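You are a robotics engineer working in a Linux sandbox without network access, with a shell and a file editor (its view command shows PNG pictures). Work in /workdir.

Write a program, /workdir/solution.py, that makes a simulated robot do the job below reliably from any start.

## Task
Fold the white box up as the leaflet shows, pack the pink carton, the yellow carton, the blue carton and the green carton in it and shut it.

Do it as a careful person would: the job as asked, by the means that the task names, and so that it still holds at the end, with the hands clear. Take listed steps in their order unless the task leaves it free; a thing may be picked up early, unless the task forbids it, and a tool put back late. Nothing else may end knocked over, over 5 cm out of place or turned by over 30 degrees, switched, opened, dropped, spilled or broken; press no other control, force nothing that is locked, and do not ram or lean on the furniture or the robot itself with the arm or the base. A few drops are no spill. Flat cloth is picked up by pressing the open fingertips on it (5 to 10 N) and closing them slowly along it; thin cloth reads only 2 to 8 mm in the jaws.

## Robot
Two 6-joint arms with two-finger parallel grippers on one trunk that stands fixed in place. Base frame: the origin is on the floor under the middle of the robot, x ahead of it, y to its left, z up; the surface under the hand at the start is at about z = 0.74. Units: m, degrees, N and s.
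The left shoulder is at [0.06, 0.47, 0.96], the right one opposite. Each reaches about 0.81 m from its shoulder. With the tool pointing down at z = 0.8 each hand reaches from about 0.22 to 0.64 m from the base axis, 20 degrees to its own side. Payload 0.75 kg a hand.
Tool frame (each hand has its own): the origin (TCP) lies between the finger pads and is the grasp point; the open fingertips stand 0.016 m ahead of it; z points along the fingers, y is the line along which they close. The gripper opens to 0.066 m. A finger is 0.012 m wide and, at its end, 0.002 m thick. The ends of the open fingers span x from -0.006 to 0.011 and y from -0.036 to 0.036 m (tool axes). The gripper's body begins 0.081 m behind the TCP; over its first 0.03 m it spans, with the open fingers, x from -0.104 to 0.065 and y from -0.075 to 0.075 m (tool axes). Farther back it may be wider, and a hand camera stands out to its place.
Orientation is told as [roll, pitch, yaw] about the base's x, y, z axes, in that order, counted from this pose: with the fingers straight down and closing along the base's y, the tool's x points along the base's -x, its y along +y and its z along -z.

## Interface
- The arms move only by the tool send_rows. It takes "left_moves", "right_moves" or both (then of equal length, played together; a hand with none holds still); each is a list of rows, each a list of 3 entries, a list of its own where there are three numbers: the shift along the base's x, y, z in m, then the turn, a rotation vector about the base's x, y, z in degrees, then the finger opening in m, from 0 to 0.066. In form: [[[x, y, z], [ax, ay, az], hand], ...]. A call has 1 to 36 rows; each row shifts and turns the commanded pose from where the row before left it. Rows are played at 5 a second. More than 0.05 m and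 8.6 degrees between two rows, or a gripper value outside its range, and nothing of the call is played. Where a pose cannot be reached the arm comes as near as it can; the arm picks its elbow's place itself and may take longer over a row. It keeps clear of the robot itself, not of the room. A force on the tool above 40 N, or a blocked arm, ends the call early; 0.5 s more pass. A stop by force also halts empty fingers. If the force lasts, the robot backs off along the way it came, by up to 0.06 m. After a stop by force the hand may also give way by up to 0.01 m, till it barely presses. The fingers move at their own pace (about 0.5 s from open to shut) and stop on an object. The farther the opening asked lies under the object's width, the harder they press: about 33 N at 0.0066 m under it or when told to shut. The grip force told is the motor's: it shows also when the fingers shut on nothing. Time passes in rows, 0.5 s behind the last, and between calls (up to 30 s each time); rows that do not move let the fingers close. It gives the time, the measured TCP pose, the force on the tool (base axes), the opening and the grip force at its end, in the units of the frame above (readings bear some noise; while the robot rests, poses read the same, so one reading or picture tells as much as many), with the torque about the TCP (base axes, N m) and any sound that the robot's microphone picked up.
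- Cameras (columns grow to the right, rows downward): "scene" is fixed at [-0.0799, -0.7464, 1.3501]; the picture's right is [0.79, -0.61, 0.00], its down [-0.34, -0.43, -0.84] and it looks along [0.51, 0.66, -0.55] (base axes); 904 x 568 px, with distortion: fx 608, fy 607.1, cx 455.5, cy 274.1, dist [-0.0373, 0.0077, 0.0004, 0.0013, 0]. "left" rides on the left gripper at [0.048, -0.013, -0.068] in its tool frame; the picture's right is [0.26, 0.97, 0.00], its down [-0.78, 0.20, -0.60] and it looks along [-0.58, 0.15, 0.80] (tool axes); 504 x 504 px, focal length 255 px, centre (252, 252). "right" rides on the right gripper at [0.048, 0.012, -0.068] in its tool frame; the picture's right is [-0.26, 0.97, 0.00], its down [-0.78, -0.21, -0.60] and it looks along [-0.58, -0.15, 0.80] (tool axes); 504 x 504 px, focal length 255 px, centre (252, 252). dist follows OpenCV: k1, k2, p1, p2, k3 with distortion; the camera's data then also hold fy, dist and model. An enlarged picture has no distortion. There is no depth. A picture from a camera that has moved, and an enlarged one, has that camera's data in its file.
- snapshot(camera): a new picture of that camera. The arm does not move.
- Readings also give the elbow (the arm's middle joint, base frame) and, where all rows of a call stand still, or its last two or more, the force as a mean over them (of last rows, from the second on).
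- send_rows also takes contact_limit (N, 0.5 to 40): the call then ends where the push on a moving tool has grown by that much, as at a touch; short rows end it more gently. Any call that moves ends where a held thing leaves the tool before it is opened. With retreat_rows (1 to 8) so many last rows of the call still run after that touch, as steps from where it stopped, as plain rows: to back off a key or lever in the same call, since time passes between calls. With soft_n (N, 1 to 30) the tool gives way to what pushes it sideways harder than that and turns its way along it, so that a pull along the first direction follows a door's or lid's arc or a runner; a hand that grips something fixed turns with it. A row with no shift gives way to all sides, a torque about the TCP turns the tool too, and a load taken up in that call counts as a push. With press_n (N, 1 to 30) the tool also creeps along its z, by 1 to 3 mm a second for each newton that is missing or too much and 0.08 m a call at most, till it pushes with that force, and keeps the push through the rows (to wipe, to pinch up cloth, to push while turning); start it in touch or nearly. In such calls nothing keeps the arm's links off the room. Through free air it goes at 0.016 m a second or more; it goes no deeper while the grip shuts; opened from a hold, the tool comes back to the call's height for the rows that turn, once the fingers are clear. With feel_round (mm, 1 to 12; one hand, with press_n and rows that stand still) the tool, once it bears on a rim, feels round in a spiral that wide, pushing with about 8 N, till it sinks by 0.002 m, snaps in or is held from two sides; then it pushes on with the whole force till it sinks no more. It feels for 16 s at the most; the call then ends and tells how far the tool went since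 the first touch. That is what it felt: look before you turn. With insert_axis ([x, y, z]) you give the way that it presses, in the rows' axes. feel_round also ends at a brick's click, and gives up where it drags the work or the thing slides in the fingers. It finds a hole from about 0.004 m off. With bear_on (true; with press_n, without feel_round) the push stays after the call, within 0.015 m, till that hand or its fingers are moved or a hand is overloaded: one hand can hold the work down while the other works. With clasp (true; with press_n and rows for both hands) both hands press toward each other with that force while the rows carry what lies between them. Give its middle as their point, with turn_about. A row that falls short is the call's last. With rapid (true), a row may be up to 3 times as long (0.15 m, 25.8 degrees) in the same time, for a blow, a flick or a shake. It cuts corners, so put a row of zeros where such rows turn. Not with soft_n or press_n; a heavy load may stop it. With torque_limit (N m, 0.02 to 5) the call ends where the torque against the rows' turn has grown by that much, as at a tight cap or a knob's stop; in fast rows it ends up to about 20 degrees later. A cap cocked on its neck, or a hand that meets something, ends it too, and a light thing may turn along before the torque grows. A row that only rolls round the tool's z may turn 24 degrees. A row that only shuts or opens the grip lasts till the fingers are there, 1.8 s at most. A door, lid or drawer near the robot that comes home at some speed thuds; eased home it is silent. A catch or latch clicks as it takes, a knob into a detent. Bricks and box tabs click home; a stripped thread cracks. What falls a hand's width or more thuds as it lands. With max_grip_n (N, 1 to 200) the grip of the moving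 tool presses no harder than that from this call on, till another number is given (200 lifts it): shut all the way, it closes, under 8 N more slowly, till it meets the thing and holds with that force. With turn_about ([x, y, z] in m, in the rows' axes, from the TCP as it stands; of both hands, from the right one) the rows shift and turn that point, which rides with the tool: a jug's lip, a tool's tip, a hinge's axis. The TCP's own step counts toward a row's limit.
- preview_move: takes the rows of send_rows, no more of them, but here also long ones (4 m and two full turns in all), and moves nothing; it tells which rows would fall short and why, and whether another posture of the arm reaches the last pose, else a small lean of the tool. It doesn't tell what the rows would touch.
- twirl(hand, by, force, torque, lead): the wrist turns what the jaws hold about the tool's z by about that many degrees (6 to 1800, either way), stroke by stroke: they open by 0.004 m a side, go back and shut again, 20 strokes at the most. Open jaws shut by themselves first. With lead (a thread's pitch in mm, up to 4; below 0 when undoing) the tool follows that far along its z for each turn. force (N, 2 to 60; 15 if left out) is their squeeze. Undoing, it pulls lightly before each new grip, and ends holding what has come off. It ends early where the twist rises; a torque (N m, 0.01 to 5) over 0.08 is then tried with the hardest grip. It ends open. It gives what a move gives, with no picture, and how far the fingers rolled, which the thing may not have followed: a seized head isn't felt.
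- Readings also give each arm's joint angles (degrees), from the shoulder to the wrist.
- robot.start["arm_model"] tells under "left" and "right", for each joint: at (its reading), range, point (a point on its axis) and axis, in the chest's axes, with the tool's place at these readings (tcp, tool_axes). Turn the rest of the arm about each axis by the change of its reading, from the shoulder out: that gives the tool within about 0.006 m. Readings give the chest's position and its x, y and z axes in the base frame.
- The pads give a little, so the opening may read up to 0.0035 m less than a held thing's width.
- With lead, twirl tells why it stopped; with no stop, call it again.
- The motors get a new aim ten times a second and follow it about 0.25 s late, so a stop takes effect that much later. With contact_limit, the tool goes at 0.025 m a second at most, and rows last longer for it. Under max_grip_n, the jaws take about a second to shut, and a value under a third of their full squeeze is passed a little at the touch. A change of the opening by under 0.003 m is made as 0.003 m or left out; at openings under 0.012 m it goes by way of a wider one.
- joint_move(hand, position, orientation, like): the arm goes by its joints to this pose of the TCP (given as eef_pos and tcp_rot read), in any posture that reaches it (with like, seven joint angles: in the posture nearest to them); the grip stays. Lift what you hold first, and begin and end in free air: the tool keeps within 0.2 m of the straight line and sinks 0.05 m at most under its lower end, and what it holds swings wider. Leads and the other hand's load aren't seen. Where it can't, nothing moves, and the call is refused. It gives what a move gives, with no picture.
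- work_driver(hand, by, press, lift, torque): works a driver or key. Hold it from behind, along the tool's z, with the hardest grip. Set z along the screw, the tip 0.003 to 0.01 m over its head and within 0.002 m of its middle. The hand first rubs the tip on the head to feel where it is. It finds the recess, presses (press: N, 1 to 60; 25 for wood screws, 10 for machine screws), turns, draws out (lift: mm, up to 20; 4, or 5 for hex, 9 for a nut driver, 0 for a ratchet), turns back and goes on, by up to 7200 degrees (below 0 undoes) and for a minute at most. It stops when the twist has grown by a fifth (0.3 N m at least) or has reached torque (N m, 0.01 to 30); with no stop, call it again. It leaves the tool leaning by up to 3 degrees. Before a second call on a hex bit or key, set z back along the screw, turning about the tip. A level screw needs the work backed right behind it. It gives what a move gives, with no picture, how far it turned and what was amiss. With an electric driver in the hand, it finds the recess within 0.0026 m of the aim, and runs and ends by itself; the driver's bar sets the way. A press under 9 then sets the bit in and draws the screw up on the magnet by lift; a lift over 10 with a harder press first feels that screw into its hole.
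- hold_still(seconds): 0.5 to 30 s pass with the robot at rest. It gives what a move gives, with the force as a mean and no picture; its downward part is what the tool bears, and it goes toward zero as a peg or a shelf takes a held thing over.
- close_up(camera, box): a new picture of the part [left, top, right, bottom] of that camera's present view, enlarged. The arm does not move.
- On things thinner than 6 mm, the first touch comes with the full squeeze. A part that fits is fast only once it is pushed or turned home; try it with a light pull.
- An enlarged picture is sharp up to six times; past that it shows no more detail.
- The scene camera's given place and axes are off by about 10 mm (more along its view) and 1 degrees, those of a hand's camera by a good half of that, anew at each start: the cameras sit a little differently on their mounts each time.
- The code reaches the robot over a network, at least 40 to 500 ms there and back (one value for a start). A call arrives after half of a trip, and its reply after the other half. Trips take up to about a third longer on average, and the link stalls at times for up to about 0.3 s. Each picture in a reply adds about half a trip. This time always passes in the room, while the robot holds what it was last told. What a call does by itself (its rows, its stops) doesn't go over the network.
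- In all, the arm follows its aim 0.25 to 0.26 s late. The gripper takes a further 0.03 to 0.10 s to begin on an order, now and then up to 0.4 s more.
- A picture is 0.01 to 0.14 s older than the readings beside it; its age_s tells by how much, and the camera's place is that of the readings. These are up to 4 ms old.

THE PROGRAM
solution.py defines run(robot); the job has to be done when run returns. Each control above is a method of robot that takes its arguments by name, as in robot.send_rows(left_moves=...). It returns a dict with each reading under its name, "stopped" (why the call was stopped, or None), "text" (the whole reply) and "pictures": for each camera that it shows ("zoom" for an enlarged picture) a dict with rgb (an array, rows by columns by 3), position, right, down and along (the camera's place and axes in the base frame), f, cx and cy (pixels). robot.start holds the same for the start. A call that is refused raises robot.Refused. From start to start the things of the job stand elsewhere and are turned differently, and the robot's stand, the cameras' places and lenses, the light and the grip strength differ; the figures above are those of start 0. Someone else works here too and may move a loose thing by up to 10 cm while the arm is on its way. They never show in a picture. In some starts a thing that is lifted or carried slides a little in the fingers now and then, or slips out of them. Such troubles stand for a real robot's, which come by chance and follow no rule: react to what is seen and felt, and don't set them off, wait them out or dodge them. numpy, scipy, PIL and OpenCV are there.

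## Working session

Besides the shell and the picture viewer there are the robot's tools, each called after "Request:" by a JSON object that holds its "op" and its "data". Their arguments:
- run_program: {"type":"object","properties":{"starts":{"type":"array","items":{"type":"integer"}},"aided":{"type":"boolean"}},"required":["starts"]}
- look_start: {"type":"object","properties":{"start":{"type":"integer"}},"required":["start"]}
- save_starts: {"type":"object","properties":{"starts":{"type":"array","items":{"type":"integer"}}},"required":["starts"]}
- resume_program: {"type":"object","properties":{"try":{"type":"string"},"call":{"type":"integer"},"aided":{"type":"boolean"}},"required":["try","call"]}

Start 0 reads:
clock: 0.0
left_eef_pos: [0.3467, 0.2336, 1.074]
left_tcp_rot: [0.6, 0.7, -0.1]
left_force: [0.6, 0.8, 0.3]
left_moment: [-0.03, 0.0, 0.0]
left_finger_gap: 0.0659
left_finger_force: 0.2
left_joint angles: [39.5, 3.0, 0.0, 83.6, 0.0, 94.3, 39.3]
left_elbow: [0.1181, 0.4221, 1.2559]
right_eef_pos: [0.284, -0.0485, 1.0591]
right_tcp_rot: [-0.9, 0.5, 0.2]
right_force: [0.2, 0.3, 0.1]
right_moment: [-0.01, -0.01, -0.02]
right_finger_gap: 0.0659
right_finger_force: 0.1
right_joint angles: [62.0, 26.3, 0.0, 53.0, 0.1, 101.8, 61.7]
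right_elbow: [0.1469, -0.3062, 1.203]
chest position: [0.0001, 0.0001, 0.9601]
chest axes: [[1.0, 0.0, 0.0], [0.0, 1.0, 0.0], [0.0, 0.0, 1.0]]
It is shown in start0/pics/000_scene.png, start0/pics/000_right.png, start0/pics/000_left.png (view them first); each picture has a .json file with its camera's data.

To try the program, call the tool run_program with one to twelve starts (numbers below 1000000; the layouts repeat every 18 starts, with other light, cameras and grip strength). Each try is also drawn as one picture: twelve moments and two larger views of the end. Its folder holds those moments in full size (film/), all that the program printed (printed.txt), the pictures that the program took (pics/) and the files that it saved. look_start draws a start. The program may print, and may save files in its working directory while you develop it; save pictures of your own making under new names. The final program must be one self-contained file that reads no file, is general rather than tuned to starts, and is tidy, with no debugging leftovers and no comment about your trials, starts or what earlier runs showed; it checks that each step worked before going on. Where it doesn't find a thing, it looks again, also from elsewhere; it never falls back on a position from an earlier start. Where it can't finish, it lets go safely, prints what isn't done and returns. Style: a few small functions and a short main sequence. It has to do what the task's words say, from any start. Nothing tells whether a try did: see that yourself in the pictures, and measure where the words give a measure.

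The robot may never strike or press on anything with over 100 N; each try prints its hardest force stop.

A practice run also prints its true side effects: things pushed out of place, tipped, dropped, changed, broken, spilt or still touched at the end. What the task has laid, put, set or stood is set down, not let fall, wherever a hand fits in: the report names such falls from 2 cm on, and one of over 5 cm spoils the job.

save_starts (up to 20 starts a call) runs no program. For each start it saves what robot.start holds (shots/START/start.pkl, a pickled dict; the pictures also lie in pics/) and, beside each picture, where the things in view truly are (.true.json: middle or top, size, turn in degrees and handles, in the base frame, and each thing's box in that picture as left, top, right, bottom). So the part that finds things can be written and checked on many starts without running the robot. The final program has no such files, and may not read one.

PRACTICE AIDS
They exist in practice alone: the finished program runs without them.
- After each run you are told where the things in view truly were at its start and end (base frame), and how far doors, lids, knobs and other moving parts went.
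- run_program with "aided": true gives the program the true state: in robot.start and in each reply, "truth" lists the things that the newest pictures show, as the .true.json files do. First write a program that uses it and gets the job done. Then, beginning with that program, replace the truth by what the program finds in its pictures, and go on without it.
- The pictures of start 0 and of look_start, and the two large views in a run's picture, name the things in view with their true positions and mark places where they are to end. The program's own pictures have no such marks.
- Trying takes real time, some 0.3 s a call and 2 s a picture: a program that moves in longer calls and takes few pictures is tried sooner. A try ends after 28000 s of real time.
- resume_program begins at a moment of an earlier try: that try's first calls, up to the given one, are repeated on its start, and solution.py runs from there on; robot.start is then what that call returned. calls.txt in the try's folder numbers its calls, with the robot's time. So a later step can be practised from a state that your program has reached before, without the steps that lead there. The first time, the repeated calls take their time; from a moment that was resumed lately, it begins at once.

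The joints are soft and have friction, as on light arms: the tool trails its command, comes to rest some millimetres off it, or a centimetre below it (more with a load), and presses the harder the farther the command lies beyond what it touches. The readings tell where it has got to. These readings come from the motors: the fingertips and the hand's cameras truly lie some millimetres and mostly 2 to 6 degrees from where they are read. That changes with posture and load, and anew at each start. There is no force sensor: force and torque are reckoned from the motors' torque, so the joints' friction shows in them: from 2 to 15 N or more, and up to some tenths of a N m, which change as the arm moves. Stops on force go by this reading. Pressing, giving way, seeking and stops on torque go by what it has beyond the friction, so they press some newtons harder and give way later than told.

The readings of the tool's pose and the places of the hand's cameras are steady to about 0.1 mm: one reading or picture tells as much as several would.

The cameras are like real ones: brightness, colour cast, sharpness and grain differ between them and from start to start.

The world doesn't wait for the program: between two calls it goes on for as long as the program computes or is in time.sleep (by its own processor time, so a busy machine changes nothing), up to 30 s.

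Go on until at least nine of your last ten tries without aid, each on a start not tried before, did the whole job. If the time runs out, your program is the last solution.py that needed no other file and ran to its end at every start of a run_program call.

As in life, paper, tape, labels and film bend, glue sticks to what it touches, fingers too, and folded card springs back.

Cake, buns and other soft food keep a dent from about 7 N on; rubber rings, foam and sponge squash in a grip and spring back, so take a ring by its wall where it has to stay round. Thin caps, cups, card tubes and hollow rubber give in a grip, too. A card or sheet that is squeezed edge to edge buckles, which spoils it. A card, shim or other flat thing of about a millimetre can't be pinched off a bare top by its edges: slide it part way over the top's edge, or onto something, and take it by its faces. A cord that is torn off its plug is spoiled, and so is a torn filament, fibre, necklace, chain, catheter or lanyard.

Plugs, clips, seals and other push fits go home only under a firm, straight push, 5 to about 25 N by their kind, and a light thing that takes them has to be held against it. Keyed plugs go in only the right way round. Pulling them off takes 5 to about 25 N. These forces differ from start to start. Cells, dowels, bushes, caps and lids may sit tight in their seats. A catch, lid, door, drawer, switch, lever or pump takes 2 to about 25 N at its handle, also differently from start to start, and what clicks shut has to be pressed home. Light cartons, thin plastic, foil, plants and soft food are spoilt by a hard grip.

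```bash
cd /workdir; ls -laR . | head -50; cat start0/pics/*.json; nproc; free -g; python3 -V
```

```text
.:
total 16
drwxr-xr-x  4 agent agent 4096 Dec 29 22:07 .
drwxr-xr-x 22 root  root  4096 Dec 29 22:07 ..
drwxr-xr-x  2 agent agent 4096 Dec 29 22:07 pics
drwxr-xr-x  3 agent agent 4096 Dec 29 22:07 start0

./pics:
total 8
drwxr-xr-x 2 agent agent 4096 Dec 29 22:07 .
drwxr-xr-x 4 agent agent 4096 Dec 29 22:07 ..

./start0:
total 12
drwxr-xr-x 3 agent agent 4096 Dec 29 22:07 .
drwxr-xr-x 4 agent agent 4096 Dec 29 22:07 ..
drwxr-xr-x 2 agent agent 4096 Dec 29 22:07 pics

./start0/pics:
total 1360
drwxr-xr-x 2 agent agent   4096 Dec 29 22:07 .
drwxr-xr-x 3 agent agent   4096 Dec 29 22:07 ..
-rw-r--r-- 1 agent agent    198 Jan  1  1970 000_left.json
-rw-r--r-- 1 agent agent 317369 Jan  1  1970 000_left.png
-rw-r--r-- 1 agent agent    201 Jan  1  1970 000_right.json
-rw-r--r-- 1 agent agent 394916 Jan  1  1970 000_right.png
-rw-r--r-- 1 agent agent    278 Jan  1  1970 000_scene.json
-rw-r--r-- 1 agent agent 652412 Jan  1  1970 000_scene.png
{"position": [0.3009, 0.2202, 1.1426], "right": [-0.2527, 0.9674, 0.0131], "down": [0.7834, 0.1967, 0.5896], "along": [0.5679, 0.1593, -0.8076], "f": 255.4, "cx": 252.0, "cy": 252.0, "age_s": 0.024}{"position": [0.2368, -0.0348, 1.1272], "right": [0.2525, 0.9675, -0.0171], "down": [0.7821, -0.1936, 0.5923], "along": [0.5697, -0.1629, -0.8055], "f": 255.4, "cx": 252.0, "cy": 252.0, "age_s": 0.029}{"position": [-0.0799, -0.7464, 1.3501], "right": [0.7907, -0.6121, 0.0], "down": [-0.3364, -0.4345, -0.8355], "along": [0.5115, 0.6607, -0.5495], "f": 608.0, "cx": 455.5, "cy": 274.1, "fy": 607.1, "dist": [-0.0373, 0.0077, 0.0004, 0.0013, 0], "model": "radial", "age_s": 0.072}2
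               total        used        free      shared  buff/cache   available
Mem:               3           0           3           0           0           3
Swap:              0           0           0
Python 3.13.15
```

View /workdir/start0/pics/000_scene.png

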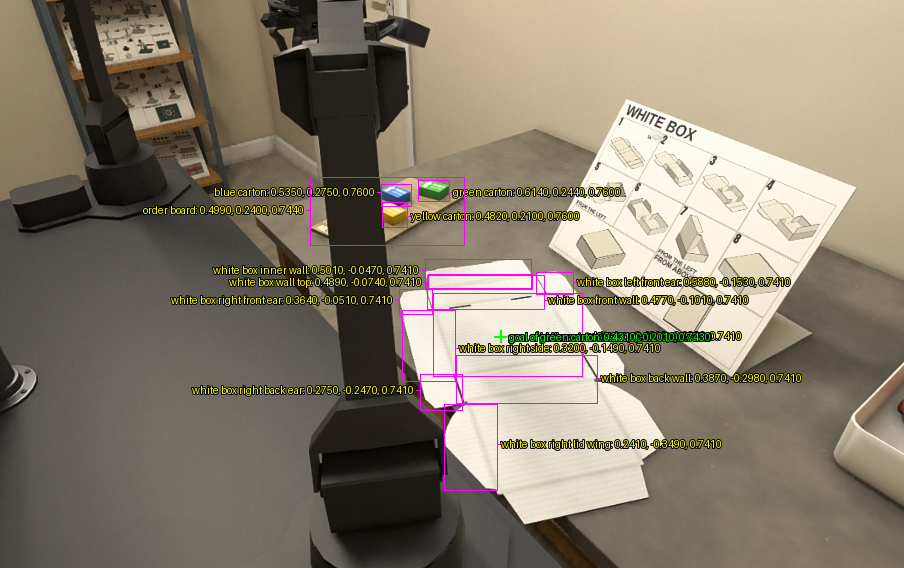

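View /workdir/start0/pics/000_right.png

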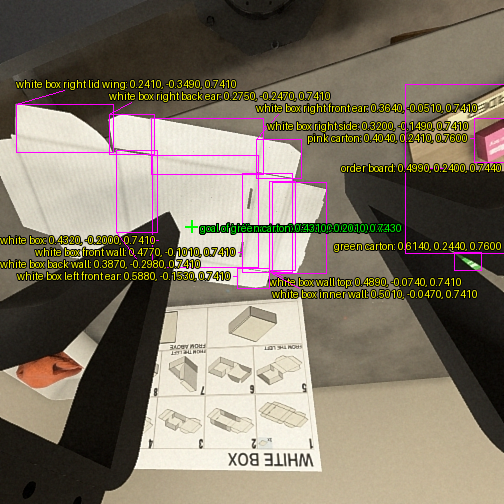

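View /workdir/start0/pics/000_left.png

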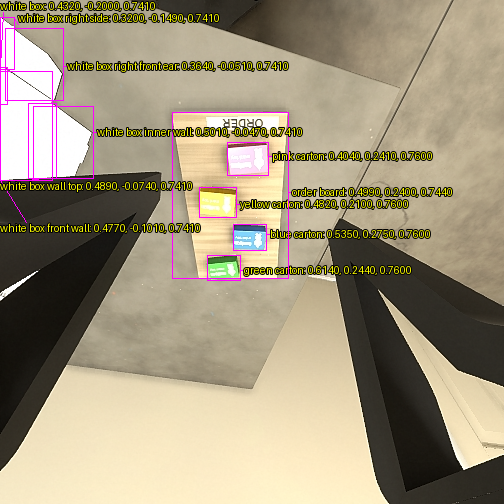

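Request:
{"op": "save_starts", "data": {"starts": [0,1,2,3,4,5,6,7,8,9,10,11,12,13,14,15,16,17]}}

```text
shots/0: start.pkl, pics/000_scene.true.json, pics/000_right.true.json, pics/000_left.true.json
shots/1: start.pkl, pics/000_scene.true.json, pics/000_right.true.json, pics/000_left.true.json
shots/2: start.pkl, pics/000_scene.true.json, pics/000_right.true.json, pics/000_left.true.json
shots/3: start.pkl, pics/000_scene.true.json, pics/000_right.true.json, pics/000_left.true.json
shots/4: start.pkl, pics/000_scene.true.json, pics/000_right.true.json, pics/000_left.true.json
shots/5: start.pkl, pics/000_scene.true.json, pics/000_right.true.json, pics/000_left.true.json
shots/6: start.pkl, pics/000_scene.true.json, pics/000_right.true.json, pics/000_left.true.json
shots/7: start.pkl, pics/000_scene.true.json, pics/000_right.true.json, pics/000_left.true.json
shots/8: start.pkl, pics/000_scene.true.json, pics/000_right.true.json, pics/000_left.true.json
shots/9: start.pkl, pics/000_scene.true.json, pics/000_right.true.json, pics/000_left.true.json
shots/10: start.pkl, pics/000_scene.true.json, pics/000_right.true.json, pics/000_left.true.json
shots/11: start.pkl, pics/000_scene.true.json, pics/000_right.true.json, pics/000_left.true.json
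shots/12: start.pkl, pics/000_scene.true.json, pics/000_right.true.json, pics/000_left.true.json
shots/13: start.pkl, pics/000_scene.true.json, pics/000_right.true.json, pics/000_left.true.json
shots/14: start.pkl, pics/000_scene.true.json, pics/000_right.true.json, pics/000_left.true.json
shots/15: start.pkl, pics/000_scene.true.json, pics/000_right.true.json, pics/000_left.true.json
shots/16: start.pkl, pics/000_scene.true.json, pics/000_right.true.json, pics/000_left.true.json
shots/17: start.pkl, pics/000_scene.true.json, pics/000_right.true.json, pics/000_left.true.json
```

```bash
cd /workdir; ls shots/0 shots/0/pics; cat shots/0/pics/000_scene.true.json; echo; cat shots/0/pics/000_right.true.json; echo; python3 -c "
import pickle
d=pickle.load(open('shots/0/start.pkl','rb'))
for k,v in d.items():
    if k=='pictures':
        for c,p in v.items(): print(c,{a:(b if a!='rgb' else b.shape) for a,b in p.items()})
    else: print(k,':',v)
"; pip list 2>/dev/null
```

```text
shots/0:
pics
start.pkl

shots/0/pics:
000_left.json
000_left.png
000_left.true.json
000_right.json
000_right.png
000_right.true.json
000_scene.json
000_scene.png
000_scene.true.json
{"time_s": 0.0, "things": [{"name": "white box", "centre": [0.432, -0.2, 0.741], "size": [0.193, 0.163, 0.003], "yaw": 156.0, "tilt": 0, "foot_top_z": [0.74, 0.743], "box": [433, 293, 582, 376]}, {"name": "pink carton", "centre": [0.404, 0.241, 0.76], "size": [0.056, 0.038, 0.022], "yaw": -72.0, "tilt": 0, "foot_top_z": [0.749, 0.771]}, {"name": "white box inside", "top": [0.431, -0.201, 0.743], "size": [0.166, 0.126], "yaw": 156.0}, {"name": "yellow carton", "centre": [0.482, 0.21, 0.76], "size": [0.056, 0.038, 0.022], "yaw": -82.0, "tilt": 0, "foot_top_z": [0.749, 0.771], "box": [382, 202, 407, 227]}, {"name": "blue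 carton", "centre": [0.535, 0.275, 0.76], "size": [0.056, 0.038, 0.022], "yaw": -79.0, "tilt": 0, "foot_top_z": [0.749, 0.771], "box": [381, 184, 411, 206]}, {"name": "green carton", "centre": [0.614, 0.244, 0.76], "size": [0.056, 0.038, 0.022], "yaw": -69.0, "tilt": 0, "foot_top_z": [0.749, 0.771], "box": [418, 180, 449, 201]}, {"name": "white box right front ear", "centre": [0.364, -0.051, 0.741], "handles": [[0.378, -0.032, 0.741]], "moves": "turns", "axis": [0.91, -0.41, 0.0], "pivot": [0.352, -0.078, 0.741], "now": -0.0, "shut_open": [90.0, 0.0], "box": [399, 289, 432, 314]}, {"name": "white box right side", "centre": [0.32, -0.149, 0.741], "moves": "turns", "axis": [0.41, 0.91, 0.0], "pivot": [0.344, -0.16, 0.741], "now": 0.0, "shut_open": [90.0, 0.0], "box": [402, 310, 455, 381]}, {"name": "order board", "centre": [0.499, 0.24, 0.744], "size": [0.16, 0.3, 0.009], "yaw": -76.0, "tilt": 0, "foot_top_z": [0.74, 0.749], "box": [310, 177, 464, 245]}, {"name": "white box right back ear", "centre": [0.275, -0.247, 0.741], "handles": [[0.27, -0.269, 0.741]], "moves": "turns", "axis": [-0.91, 0.41, 0.0], "pivot": [0.287, -0.22, 0.741], "now": 0.0, "shut_open": [90.0, 0.0], "box": [420, 374, 462, 410]}, {"name": "white box front wall", "centre": [0.477, -0.101, 0.741], "moves": "turns", "axis": [0.91, -0.41, 0.0], "pivot": [0.466, -0.126, 0.741], "now": -0.0, "shut_open": [90.0, 0.0], "box": [427, 275, 544, 309]}, {"name": "white box wall top", "centre": [0.489, -0.074, 0.741], "moves": "turns", "axis": [0.91, -0.41, 0.0], "pivot": [0.488, -0.077, 0.741], "now": -0.0, "shut_open": [90.0, 0.0], "box": [428, 274, 532, 289]}, {"name": "white box inner wall", "centre": [0.501, -0.047, 0.741], "handles": [[0.509, -0.031, 0.741]], "moves": "turns", "axis": [0.91, -0.41, 0.0], "pivot":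 [0.49, -0.071, 0.741], "now": -0.0, "shut_open": [90.0, 0.0], "box": [425, 259, 531, 288]}, {"name": "white box back wall", "centre": [0.387, -0.298, 0.741], "moves": "turns", "axis": [-0.91, 0.41, 0.0], "pivot": [0.398, -0.274, 0.741], "now": -0.0, "shut_open": [90.0, 0.0], "box": [456, 355, 597, 403]}, {"name": "white box right lid wing", "centre": [0.241, -0.349, 0.741], "handles": [[0.221, -0.353, 0.741]], "moves": "turns", "axis": [0.41, 0.91, 0.0], "pivot": [0.261, -0.354, 0.741], "now": 0.0, "shut_open": [90.0, 0.0], "box": [444, 404, 497, 490]}, {"name": "white box left front ear", "centre": [0.588, -0.153, 0.741], "handles": [[0.588, -0.128, 0.741]], "moves": "turns", "axis": [0.91, -0.41, 0.0], "pivot": [0.577, -0.18, 0.741], "now": -0.0, "shut_open": [90.0, 0.0], "box": [536, 272, 573, 294]}]}
{"time_s": 0.0, "things": [{"name": "white box", "centre": [0.432, -0.2, 0.741], "size": [0.193, 0.163, 0.003], "yaw": 156.0, "tilt": 0, "foot_top_z": [0.74, 0.743], "box": [152, 155, 258, 267]}, {"name": "pink carton", "centre": [0.404, 0.241, 0.76], "size": [0.056, 0.038, 0.022], "yaw": -72.0, "tilt": 0, "foot_top_z": [0.749, 0.771], "box": [474, 118, 504, 162]}, {"name": "white box inside", "top": [0.431, -0.201, 0.743], "size": [0.166, 0.126], "yaw": 156.0}, {"name": "yellow carton", "centre": [0.482, 0.21, 0.76], "size": [0.056, 0.038, 0.022], "yaw": -82.0, "tilt": 0, "foot_top_z": [0.749, 0.771]}, {"name": "blue carton", "centre": [0.535, 0.275, 0.76], "size": [0.056, 0.038, 0.022], "yaw": -79.0, "tilt": 0, "foot_top_z": [0.749, 0.771]}, {"name": "green carton", "centre": [0.614, 0.244, 0.76], "size": [0.056, 0.038, 0.022], "yaw": -69.0, "tilt": 0, "foot_top_z": [0.749, 0.771], "box": [454, 252, 481, 270]}, {"name": "white box right front ear", "centre": [0.364, -0.051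, 0.741], "handles": [[0.378, -0.032, 0.741]], "moves": "turns", "axis": [0.91, -0.41, 0.0], "pivot": [0.352, -0.078, 0.741], "now": -0.0, "shut_open": [90.0, 0.0], "box": [256, 139, 301, 178]}, {"name": "white box right side", "centre": [0.32, -0.149, 0.741], "moves": "turns", "axis": [0.41, 0.91, 0.0], "pivot": [0.344, -0.16, 0.741], "now": 0.0, "shut_open": [90.0, 0.0], "box": [151, 118, 263, 174]}, {"name": "order board", "centre": [0.499, 0.24, 0.744], "size": [0.16, 0.3, 0.009], "yaw": -76.0, "tilt": 0, "foot_top_z": [0.74, 0.749], "box": [405, 84, 504, 253]}, {"name": "white box right back ear", "centre": [0.275, -0.247, 0.741], "handles": [[0.27, -0.269, 0.741]], "moves": "turns", "axis": [-0.91, 0.41, 0.0], "pivot": [0.287, -0.22, 0.741], "now": 0.0, "shut_open": [90.0, 0.0], "box": [109, 114, 154, 154]}, {"name": "white box front wall", "centre": [0.477, -0.101, 0.741], "moves": "turns", "axis": [0.91, -0.41, 0.0], "pivot": [0.466, -0.126, 0.741], "now": -0.0, "shut_open": [90.0, 0.0], "box": [242, 173, 292, 272]}, {"name": "white box wall top", "centre": [0.489, -0.074, 0.741], "moves": "turns", "axis": [0.91, -0.41, 0.0], "pivot": [0.488, -0.077, 0.741], "now": -0.0, "shut_open": [90.0, 0.0], "box": [269, 181, 295, 270]}, {"name": "white box inner wall", "centre": [0.501, -0.047, 0.741], "handles": [[0.509, -0.031, 0.741]], "moves": "turns", "axis": [0.91, -0.41, 0.0], "pivot": [0.49, -0.071, 0.741], "now": -0.0, "shut_open": [90.0, 0.0], "box": [272, 182, 326, 273]}, {"name": "white box back wall", "centre": [0.387, -0.298, 0.741], "moves": "turns", "axis": [-0.91, 0.41, 0.0], "pivot": [0.398, -0.274, 0.741], "now": -0.0, "shut_open": [90.0, 0.0], "box": [116, 150, 157, 232]}, {"name": "white box right lid wing", "centre": [0.241, -0.349, 0.741], "handles":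 [[0.221, -0.353, 0.741]], "moves": "turns", "axis": [0.41, 0.91, 0.0], "pivot": [0.261, -0.354, 0.741], "now": 0.0, "shut_open": [90.0, 0.0], "box": [16, 104, 113, 152]}, {"name": "white box left front ear", "centre": [0.588, -0.153, 0.741], "handles": [[0.588, -0.128, 0.741]], "moves": "turns", "axis": [0.91, -0.41, 0.0], "pivot": [0.577, -0.18, 0.741], "now": -0.0, "shut_open": [90.0, 0.0], "box": [237, 268, 269, 288]}]}
stopped : None
text : clock: 0.0
left_eef_pos: [0.3467, 0.2336, 1.074]
left_tcp_rot: [0.6, 0.7, -0.1]
left_force: [0.6, 0.8, 0.3]
left_moment: [-0.03, 0.0, 0.0]
left_finger_gap: 0.0659
left_finger_force: 0.2
left_joint angles: [39.5, 3.0, 0.0, 83.6, 0.0, 94.3, 39.3]
left_elbow: [0.1181, 0.4221, 1.2559]
right_eef_pos: [0.284, -0.0485, 1.0591]
right_tcp_rot: [-0.9, 0.5, 0.2]
right_force: [0.2, 0.3, 0.1]
right_moment: [-0.01, -0.01, -0.02]
right_finger_gap: 0.0659
right_finger_force: 0.1
right_joint angles: [62.0, 26.3, 0.0, 53.0, 0.1, 101.8, 61.7]
right_elbow: [0.1469, -0.3062, 1.203]
chest position: [0.0001, 0.0001, 0.9601]
chest axes: [[1.0, 0.0, 0.0], [0.0, 1.0, 0.0], [0.0, 0.0, 1.0]]
clock : 0.0
left_eef_pos : [0.3467, 0.2336, 1.074]
left_tcp_rot : [0.6, 0.7, -0.1]
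left_force : [0.6, 0.8, 0.3]
left_moment : [-0.03, 0.0, 0.0]
left_finger_gap : 0.0659
left_finger_force : 0.2
left_joint angles : [39.5, 3.0, 0.0, 83.6, 0.0, 94.3, 39.3]
left_elbow : [0.1181, 0.4221, 1.2559]
right_eef_pos : [0.284, -0.0485, 1.0591]
right_tcp_rot : [-0.9, 0.5, 0.2]
right_force : [0.2, 0.3, 0.1]
right_moment : [-0.01, -0.01, -0.02]
right_finger_gap : 0.0659
right_finger_force : 0.1
right_joint angles : [62.0, 26.3, 0.0, 53.0, 0.1, 101.8, 61.7]
right_elbow : [0.1469, -0.3062, 1.203]
chest position : [0.0001, 0.0001, 0.9601]
chest axes : [[1.0, 0.0, 0.0], [0.0, 1.0, 0.0], [0.0, 0.0, 1.0]]
scene {'position': array([-0.0799, -0.7464,  1.3501]), 'right': array([ 0.7907, -0.6121,  0.    ]), 'down': array([-0.3364, -0.4345, -0.8355]), 'along': array([ 0.5115,  0.6607, -0.5495]), 'f': 608.0, 'cx': 455.5, 'cy': 274.1, 'fy': 607.1, 'dist': array([-0.0373,  0.0077,  0.0004,  0.0013,  0.    ]), 'model': 'radial', 'age_s': 0.072, 'rgb': (568, 904, 3)}
right {'position': array([ 0.2368, -0.0348,  1.1272]), 'right': array([ 0.2525,  0.9675, -0.0171]), 'down': array([ 0.7821, -0.1936,  0.5923]), 'along': array([ 0.5697, -0.1629, -0.8055]), 'f': 255.4, 'cx': 252.0, 'cy': 252.0, 'age_s': 0.029, 'rgb': (504, 504, 3)}
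left {'position': array([0.3009, 0.2202, 1.1426]), 'right': array([-0.2527,  0.9674,  0.0131]), 'down': array([0.7834, 0.1967, 0.5896]), 'along': array([ 0.5679,  0.1593, -0.8076]), 'f': 255.4, 'cx': 252.0, 'cy': 252.0, 'age_s': 0.024, 'rgb': (504, 504, 3)}
arm_model : {'left': {'at': [39.54, 3.02, 0.0, 83.63, -0.03, 94.29, 39.35], 'range': [[-175.0, 175.0], [-104.0, 70.0], [0.0, 0.0], [2.0, 178.0], [-175.0, 175.0], [-105.0, 126.0], [-175.0, 175.0]], 'point': [[0.06, 0.47, -0.048], [0.06, 0.47, 0.0], [0.06, 0.47, 0.0], [0.1181, 0.4221, 0.2964], [0.272, 0.295, 0.3081], [0.349, 0.2314, 0.3139], [0.3477, 0.2326, 0.2092]], 'axis': [[0.0, 0.0, -1.0], [0.6366, 0.7712, 0.0], [0.0, 0.0, 0.0], [0.6366, 0.7712, 0.0], [-0.7699, 0.6355, -0.0583], [0.6366, 0.7712, 0.0005], [0.0125, -0.0109, 0.9999]], 'slides': [False, False, False, False, False, False, False], 'tcp': [0.3466, 0.2336, 0.1142], 'tool_axes': [[-0.9999, 0.0024, 0.0117], [0.0026, 0.9999, 0.0109], [-0.0117, 0.0109, -0.9999]]}, 'right': {'at': [61.98, 26.27, 0.0, 52.95, 0.09, 101.8, 61.71], 'range': [[-175.0, 175.0], [-104.0, 70.0], [0.0, 0.0], [2.0, 178.0], [-175.0, 175.0], [-105.0, 126.0], [-175.0, 175.0]], 'point': [[0.06, -0.47, -0.0481], [0.06, -0.47, 0.0], [0.06, -0.47, 0.0], [0.1474, -0.3057, 0.2427], [0.2397, -0.1322, 0.2801], [0.2859, -0.0455, 0.2988], [0.2849, -0.0471, 0.1941]], 'axis': [[0.0, 0.0, 1.0], [-0.8828, 0.4697, 0.0], [0.0, 0.0, 0.0], [-0.8828, 0.4697, 0.0], [0.4614, 0.8672, 0.187], [-0.8829, 0.4695, 0.0015], [-0.0097, -0.015, -0.9998]], 'slides': [False, False, False, False, False, False, False], 'tcp': [0.284, -0.0485, 0.0991], 'tool_axes': [[-1.0, -0.0043, 0.009], [-0.0044, 0.9999, -0.015], [-0.0089, -0.015, -0.9998]]}}
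```

```bash
cd /workdir; cat > solution.py <<'EOF'
def run(robot):
    for box in ([540,90,870,380],[590,95,740,200],[690,140,860,260],[550,150,700,290],[640,190,830,370],[380,240,680,540]):
        r=robot.close_up(camera="scene", box=box)
        print(r["text"], {k:(v if k!='rgb' else v.shape) for k,v in r["pictures"]["zoom"].items()})
    for box in ([140,290,330,480],[230,380,325,475],[140,380,235,475],[140,300,235,395],[220,295,320,395]):
        r=robot.close_up(camera="right", box=box)
    print([m for m in dir(robot) if not m.startswith('_')])
    print(robot.start.get("truth"))
EOF
python3 - <<'EOF'
import json,glob
for s in range(18):
    T={}
    for c in ('scene','left','right'):
        for t in json.load(open(f'/workdir/shots/{s}/pics/000_{c}.true.json'))['things']:
            T[t['name']]=t
    b=T['white box']; o=T['order board']
    print(s,b['centre'],b['size'],b['yaw'],T['white box inside']['size'],'board',o['centre'],o['yaw'],[ (T[n+' carton']['size']) for n in ('pink','green') if n+' carton' in T])
    print('    ',[n.replace('white box ','') for n in T if 'carton' not in n])
EOF
```

```text
0 [0.432, -0.2, 0.741] [0.193, 0.163, 0.003] 156.0 [0.166, 0.126] board [0.499, 0.24, 0.744] -76.0 [[0.056, 0.038, 0.022], [0.056, 0.038, 0.022]]
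     ['white box', 'inside', 'right front ear', 'right side', 'order board', 'right back ear', 'front wall', 'wall top', 'inner wall', 'back wall', 'right lid wing', 'left front ear']
1 [0.271, -0.13, 0.741] [0.193, 0.163, 0.003] 179.0 [0.166, 0.126] board [0.417, 0.23, 0.744] 136.0 [[0.056, 0.038, 0.022], [0.056, 0.038, 0.022]]
     ['white box', 'inside', 'front wall', 'wall top', 'inner wall', 'left front ear', 'left side', 'right side', 'back wall', 'left back ear', 'order board', 'lid']
2 [0.368, -0.145, 0.741] [0.193, 0.163, 0.003] -179.0 [0.166, 0.126] board [0.414, 0.189, 0.744] 91.0 [[0.056, 0.038, 0.022], [0.056, 0.038, 0.022]]
     ['white box', 'inside', 'order board', 'front wall', 'right side', 'wall top', 'right front ear', 'back wall', 'inner wall', 'right back ear', 'left side', 'left front ear']
3 [0.408, -0.158, 0.741] [0.193, 0.163, 0.003] 172.0 [0.166, 0.126] board [0.462, 0.233, 0.744] 45.0 [[0.056, 0.038, 0.022], [0.056, 0.038, 0.022]]
     ['white box', 'inside', 'right front ear', 'order board', 'right side', 'front wall', 'wall top', 'inner wall', 'right back ear', 'back wall', 'left front ear', 'left side']
4 [0.386, -0.185, 0.741] [0.193, 0.163, 0.003] 176.0 [0.166, 0.126] board [0.437, 0.197, 0.744] 132.0 [[0.056, 0.038, 0.022], [0.056, 0.038, 0.022]]
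     ['white box', 'inside', 'front wall', 'right front ear', 'wall top', 'right side', 'inner wall', 'order board', 'left front ear', 'back wall', 'right back ear', 'left side']Traceback (most recent call last):
  File "<stdin>", line 7, in <module>
KeyError: 'order board'
```

Request:
{"op": "run_program", "data": {"starts": [0], "aided": true}}

```text
start 0: the program ran to its end; ended at 1 s after 11 calls; force stops 0; side effects: none; picture: runs/002_start0/film.png
truly, at the start (base frame, m): white box middle [0.432, -0.2, 0.741], turned 156.0 degrees; pink carton middle [0.404, 0.241, 0.76], turned -72.0 degrees; white box inside top [0.431, -0.201, 0.743], turned 156.0 degrees; yellow carton middle [0.482, 0.21, 0.76], turned -82.0 degrees; blue carton middle [0.535, 0.275, 0.76], turned -79.0 degrees; green carton middle [0.614, 0.244, 0.76], turned -69.0 degrees; white box right front ear middle [0.364, -0.051, 0.741], turned to -0.0 degrees (shut 90.0, open 0.0); white box right side middle [0.32, -0.149, 0.741], turned to 0.0 degrees (shut 90.0, open 0.0); order board middle [0.499, 0.24, 0.744], turned -76.0 degrees; white box right back ear middle [0.275, -0.247, 0.741], turned to 0.0 degrees (shut 90.0, open 0.0); white box front wall middle [0.477, -0.101, 0.741], turned to -0.0 degrees (shut 90.0, open 0.0); white box wall top middle [0.489, -0.074, 0.741], turned to -0.0 degrees (shut 90.0, open 0.0); white box inner wall middle [0.501, -0.047, 0.741], turned to -0.0 degrees (shut 90.0, open 0.0); white box back wall middle [0.387, -0.298, 0.741], turned to -0.0 degrees (shut 90.0, open 0.0); white box right lid wing middle [0.241, -0.349, 0.741], turned to 0.0 degrees (shut 90.0, open 0.0); white box left front ear middle [0.588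, -0.153, 0.741], turned to -0.0 degrees (shut 90.0, open 0.0)
truly, at the end (base frame, m): white box middle [0.432, -0.2, 0.741], turned 156.0 degrees; pink carton middle [0.404, 0.241, 0.76], turned -72.0 degrees; white box inside top [0.431, -0.201, 0.743], turned 156.0 degrees; yellow carton middle [0.482, 0.21, 0.76], turned -82.0 degrees; blue carton middle [0.535, 0.275, 0.76], turned -79.0 degrees; green carton middle [0.614, 0.244, 0.76], turned -69.0 degrees; white box right front ear middle [0.364, -0.051, 0.741], turned to -0.0 degrees (shut 90.0, open 0.0); white box right side middle [0.32, -0.149, 0.741], turned to 0.0 degrees (shut 90.0, open 0.0); order board middle [0.499, 0.24, 0.744], turned -76.0 degrees; white box right back ear middle [0.275, -0.247, 0.741], turned to 0.0 degrees (shut 90.0, open 0.0); white box front wall middle [0.477, -0.101, 0.741], turned to -0.0 degrees (shut 90.0, open 0.0); white box wall top middle [0.489, -0.074, 0.741], turned to -0.0 degrees (shut 90.0, open 0.0); white box inner wall middle [0.501, -0.047, 0.741], turned to -0.0 degrees (shut 90.0, open 0.0); white box back wall middle [0.387, -0.298, 0.741], turned to -0.0 degrees (shut 90.0, open 0.0); white box right lid wing middle [0.241, -0.349, 0.741], turned to 0.0 degrees (shut 90.0, open 0.0); white box left front ear middle [0.588, -0.153, 0.741], turned to -0.0 degrees (shut 90.0, open 0.0)
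truly, parts that move: white box right front ear turns from 90 (shut) to 0 (open) degrees: -0 at the start, -0 to -0 on the way, -0 at the end; white box right side turns from 90 (shut) to 0 (open) degrees: 0 at the start, 0 to 0 on the way, 0 at the end; white box right back ear turns from 90 (shut) to 0 (open) degrees: 0 at the start, 0 to 0 on the way, 0 at the end; white box front wall turns from 90 (shut) to 0 (open) degrees: -0 at the start, -0 to -0 on the way, -0 at the end; white box wall top turns from 90 (shut) to 0 (open) degrees: -0 at the start, -0 to -0 on the way, -0 at the end; white box inner wall turns from 90 (shut) to 0 (open) degrees: -0 at the start, -0 to -0 on the way, -0 at the end; white box back wall turns from 90 (shut) to 0 (open) degrees: -0 at the start, -0 to -0 on the way, -0 at the end; white box right lid wing turns from 90 (shut) to 0 (open) degrees: 0 at the start, 0 to 0 on the way, 0 at the end
op': [0.431, -0.201, 0.743], 'size': [0.166, 0.126], 'yaw': 156.0}, {'name': 'yellow carton', 'centre': [0.482, 0.21, 0.76], 'size': [0.056, 0.038, 0.022], 'yaw': -82.0, 'tilt': 0, 'foot_top_z': [0.749, 0.771]}, {'name': 'blue carton', 'centre': [0.535, 0.275, 0.76], 'size': [0.056, 0.038, 0.022], 'yaw': -79.0, 'tilt': 0, 'foot_top_z': [0.749, 0.771]}, {'name': 'green carton', 'centre': [0.614, 0.244, 0.76], 'size': [0.056, 0.038, 0.022], 'yaw': -69.0, 'tilt': 0, 'foot_top_z': [0.749, 0.771]}, {'name': 'white box right front ear', 'centre': [0.364, -0.051, 0.741], 'handles': [[0.378, -0.032, 0.741]], 'moves': 'turns', 'axis': [0.91, -0.41, 0.0], 'pivot': [0.352, -0.078, 0.741], 'now': -0.0, 'shut_open': [90.0, 0.0]}, {'name': 'white box right side', 'centre': [0.32, -0.149, 0.741], 'moves': 'turns', 'axis': [0.41, 0.91, 0.0], 'pivot': [0.344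, -0.16, 0.741], 'now': 0.0, 'shut_open': [90.0, 0.0]}, {'name': 'order board', 'centre': [0.499, 0.24, 0.744], 'size': [0.16, 0.3, 0.009], 'yaw': -76.0, 'tilt': 0, 'foot_top_z': [0.74, 0.749]}, {'name': 'white box right back ear', 'centre': [0.275, -0.247, 0.741], 'handles': [[0.27, -0.269, 0.741]], 'moves': 'turns', 'axis': [-0.91, 0.41, 0.0], 'pivot': [0.287, -0.22, 0.741], 'now': 0.0, 'shut_open': [90.0, 0.0]}, {'name': 'white box front wall', 'centre': [0.477, -0.101, 0.741], 'moves': 'turns', 'axis': [0.91, -0.41, 0.0], 'pivot': [0.466, -0.126, 0.741], 'now': -0.0, 'shut_open': [90.0, 0.0]}, {'name': 'white box wall top', 'centre': [0.489, -0.074, 0.741], 'moves': 'turns', 'axis': [0.91, -0.41, 0.0], 'pivot': [0.488, -0.077, 0.741], 'now': -0.0, 'shut_open': [90.0, 0.0]}, {'name': 'white box inner wall', 'centre': [0.501, -0.047, 0.741], 'handles': [[0.509, -0.031, 0.741]], 'moves': 'turns', 'axis': [0.91, -0.41, 0.0], 'pivot': [0.49, -0.071, 0.741], 'now': -0.0, 'shut_open': [90.0, 0.0]}, {'name': 'white box back wall', 'centre': [0.387, -0.298, 0.741], 'moves': 'turns', 'axis': [-0.91, 0.41, 0.0], 'pivot': [0.398, -0.274, 0.741], 'now': -0.0, 'shut_open': [90.0, 0.0]}, {'name': 'white box right lid wing', 'centre': [0.241, -0.349, 0.741], 'handles': [[0.221, -0.353, 0.741]], 'moves': 'turns', 'axis': [0.41, 0.91, 0.0], 'pivot': [0.261, -0.354, 0.741], 'now': 0.0, 'shut_open': [90.0, 0.0]}, {'name': 'white box left front ear', 'centre': [0.588, -0.153, 0.741], 'handles': [[0.588, -0.128, 0.741]], 'moves': 'turns', 'axis': [0.91, -0.41, 0.0], 'pivot': [0.577, -0.18, 0.741], 'now': -0.0, 'shut_open': [90.0, 0.0]}]
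```

```bash
cd /workdir; ls -R runs | head -60; cat runs/002_start0/calls.txt; head -c 2500 runs/002_start0/printed.txt
```

```text
runs:
002_start0

runs/002_start0:
calls.txt
film
film.png
pics
printed.txt
solution.py

runs/002_start0/film:
00_0s.png
01_0s.png
02_0s.png
03_0s.png
04_0s.png
05_0s.png
06_1s.png
07_1s.png
08_1s.png
09_1s.png
10_1s.png
11_1s.png

runs/002_start0/pics:
000_left.json
000_left.png
000_right.json
000_right.png
000_scene.json
000_scene.png
001_zoom.json
001_zoom.png
002_zoom.json
002_zoom.png
003_zoom.json
003_zoom.png
004_zoom.json
004_zoom.png
005_zoom.json
005_zoom.png
006_zoom.json
006_zoom.png
007_zoom.json
007_zoom.png
008_zoom.json
008_zoom.png
009_zoom.json
009_zoom.png
010_zoom.json
010_zoom.png
011_zoom.json
011_zoom.png
1 0.1 s close_up
2 0.2 s close_up
3 0.3 s close_up
4 0.4 s close_up
5 0.6 s close_up
6 0.7 s close_up
7 0.8 s close_up
8 0.9 s close_up
9 1.1 s close_up
10 1.2 s close_up
11 1.3 s close_up
1.93 times; it has an f, cx and cy of its own {'position': array([-0.0799, -0.7464,  1.3501]), 'right': array([ 0.7907, -0.6121,  0.    ]), 'down': array([-0.3364, -0.4345, -0.8355]), 'along': array([ 0.5115,  0.6607, -0.5495]), 'f': 1174.8, 'cx': -24.6, 'cy': 362.8, 'age_s': 0.065, 'rgb': (571, 904, 3)}
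5.34 times; it has an f, cx and cy of its own {'position': array([-0.0799, -0.7464,  1.3501]), 'right': array([ 0.7907, -0.6121,  0.    ]), 'down': array([-0.3364, -0.4345, -0.8355]), 'along': array([ 0.5115,  0.6607, -0.5495]), 'f': 3247.0, 'cx': -674.5, 'cy': 967.8, 'age_s': 0.051, 'rgb': (571, 904, 3)}
4.67 times; it has an f, cx and cy of its own {'position': array([-0.0799, -0.7464,  1.3501]), 'right': array([ 0.7907, -0.6121,  0.    ]), 'down': array([-0.3364, -0.4345, -0.8355]), 'along': array([ 0.5115,  0.6607, -0.5495]), 'f': 2837.4, 'cx': -1055.2, 'cy': 636.9, 'age_s': 0.047, 'rgb': (571, 904, 3)}
4.04 times; it has an f, cx and cy of its own {'position': array([-0.0799, -0.7464,  1.3501]), 'right': array([ 0.7907, -0.6121,  0.    ]), 'down': array([-0.3364, -0.4345, -0.8355]), 'along': array([ 0.5115,  0.6607, -0.5495]), 'f': 2458.8, 'cx': -236.4, 'cy': 506.1, 'age_s': 0.11, 'rgb': (571, 904, 3)}
3.13 times; it has an f, cx and cy of its own {'position': array([-0.0799, -0.7464,  1.3501]), 'right': array([ 0.7907, -0.6121,  0.    ]), 'down': array([-0.3364, -0.4345, -0.8355]), 'along': array([ 0.5115,  0.6607, -0.5495]), 'f': 1900.9, 'cx': -429.4, 'cy': 266.9, 'age_s': 0.097, 'rgb': (571, 904, 3)}
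1.88 times; it has an f, cx and cy of its own {'position': array([-0.0799, -0.7464,  1.3501]), 'right': array([ 0.7907, -0.6121,  0.    ]), 'down': array([-0.3364, -0.4345, -0.8355]), 'along': array([ 0.5115,  0.6607, -0.5495]), 'f': 1143.8, 'cx': 310.5, 'cy': 64.5, 'age_s': 0.083, 'rgb': (571, 904, 3)}
['Refused', 'start']
[{'name': 'white box', 'centre': [0.432, -0.2, 0.741], 'size': [0.193, 0.163, 0.003], 'yaw': 156.0, 'tilt': 0, 'foot_top_z': [0.74, 0.743]}, {'name': 'pink carton', 'centre': [0.404, 0.241, 0.76], 'size': [0.056, 0.038, 0.022], 'yaw': -72.0, 'tilt': 0, 'foot_top_z': [0.749, 0.771]}, {'name': 'white box inside', 'top': [0.431, -0.201, 0.743], 'size': [0.166, 0.126], 'yaw': 156.0}, {'name': 'yellow carton', 'centre': [0.482, 0.21, 0.76], 'size': [0.056, 0.038, 0.022], 'yaw': -82.0, 'tilt': 0, 'foot_top_z': [0.749, 0.771]}, {'name': 'blue carton', 'centre': [0.535, 0.275, 0.76], 'size': [0.056, 0.038, 0.022], 'yaw': -79.0, 'tilt': 0, '
```

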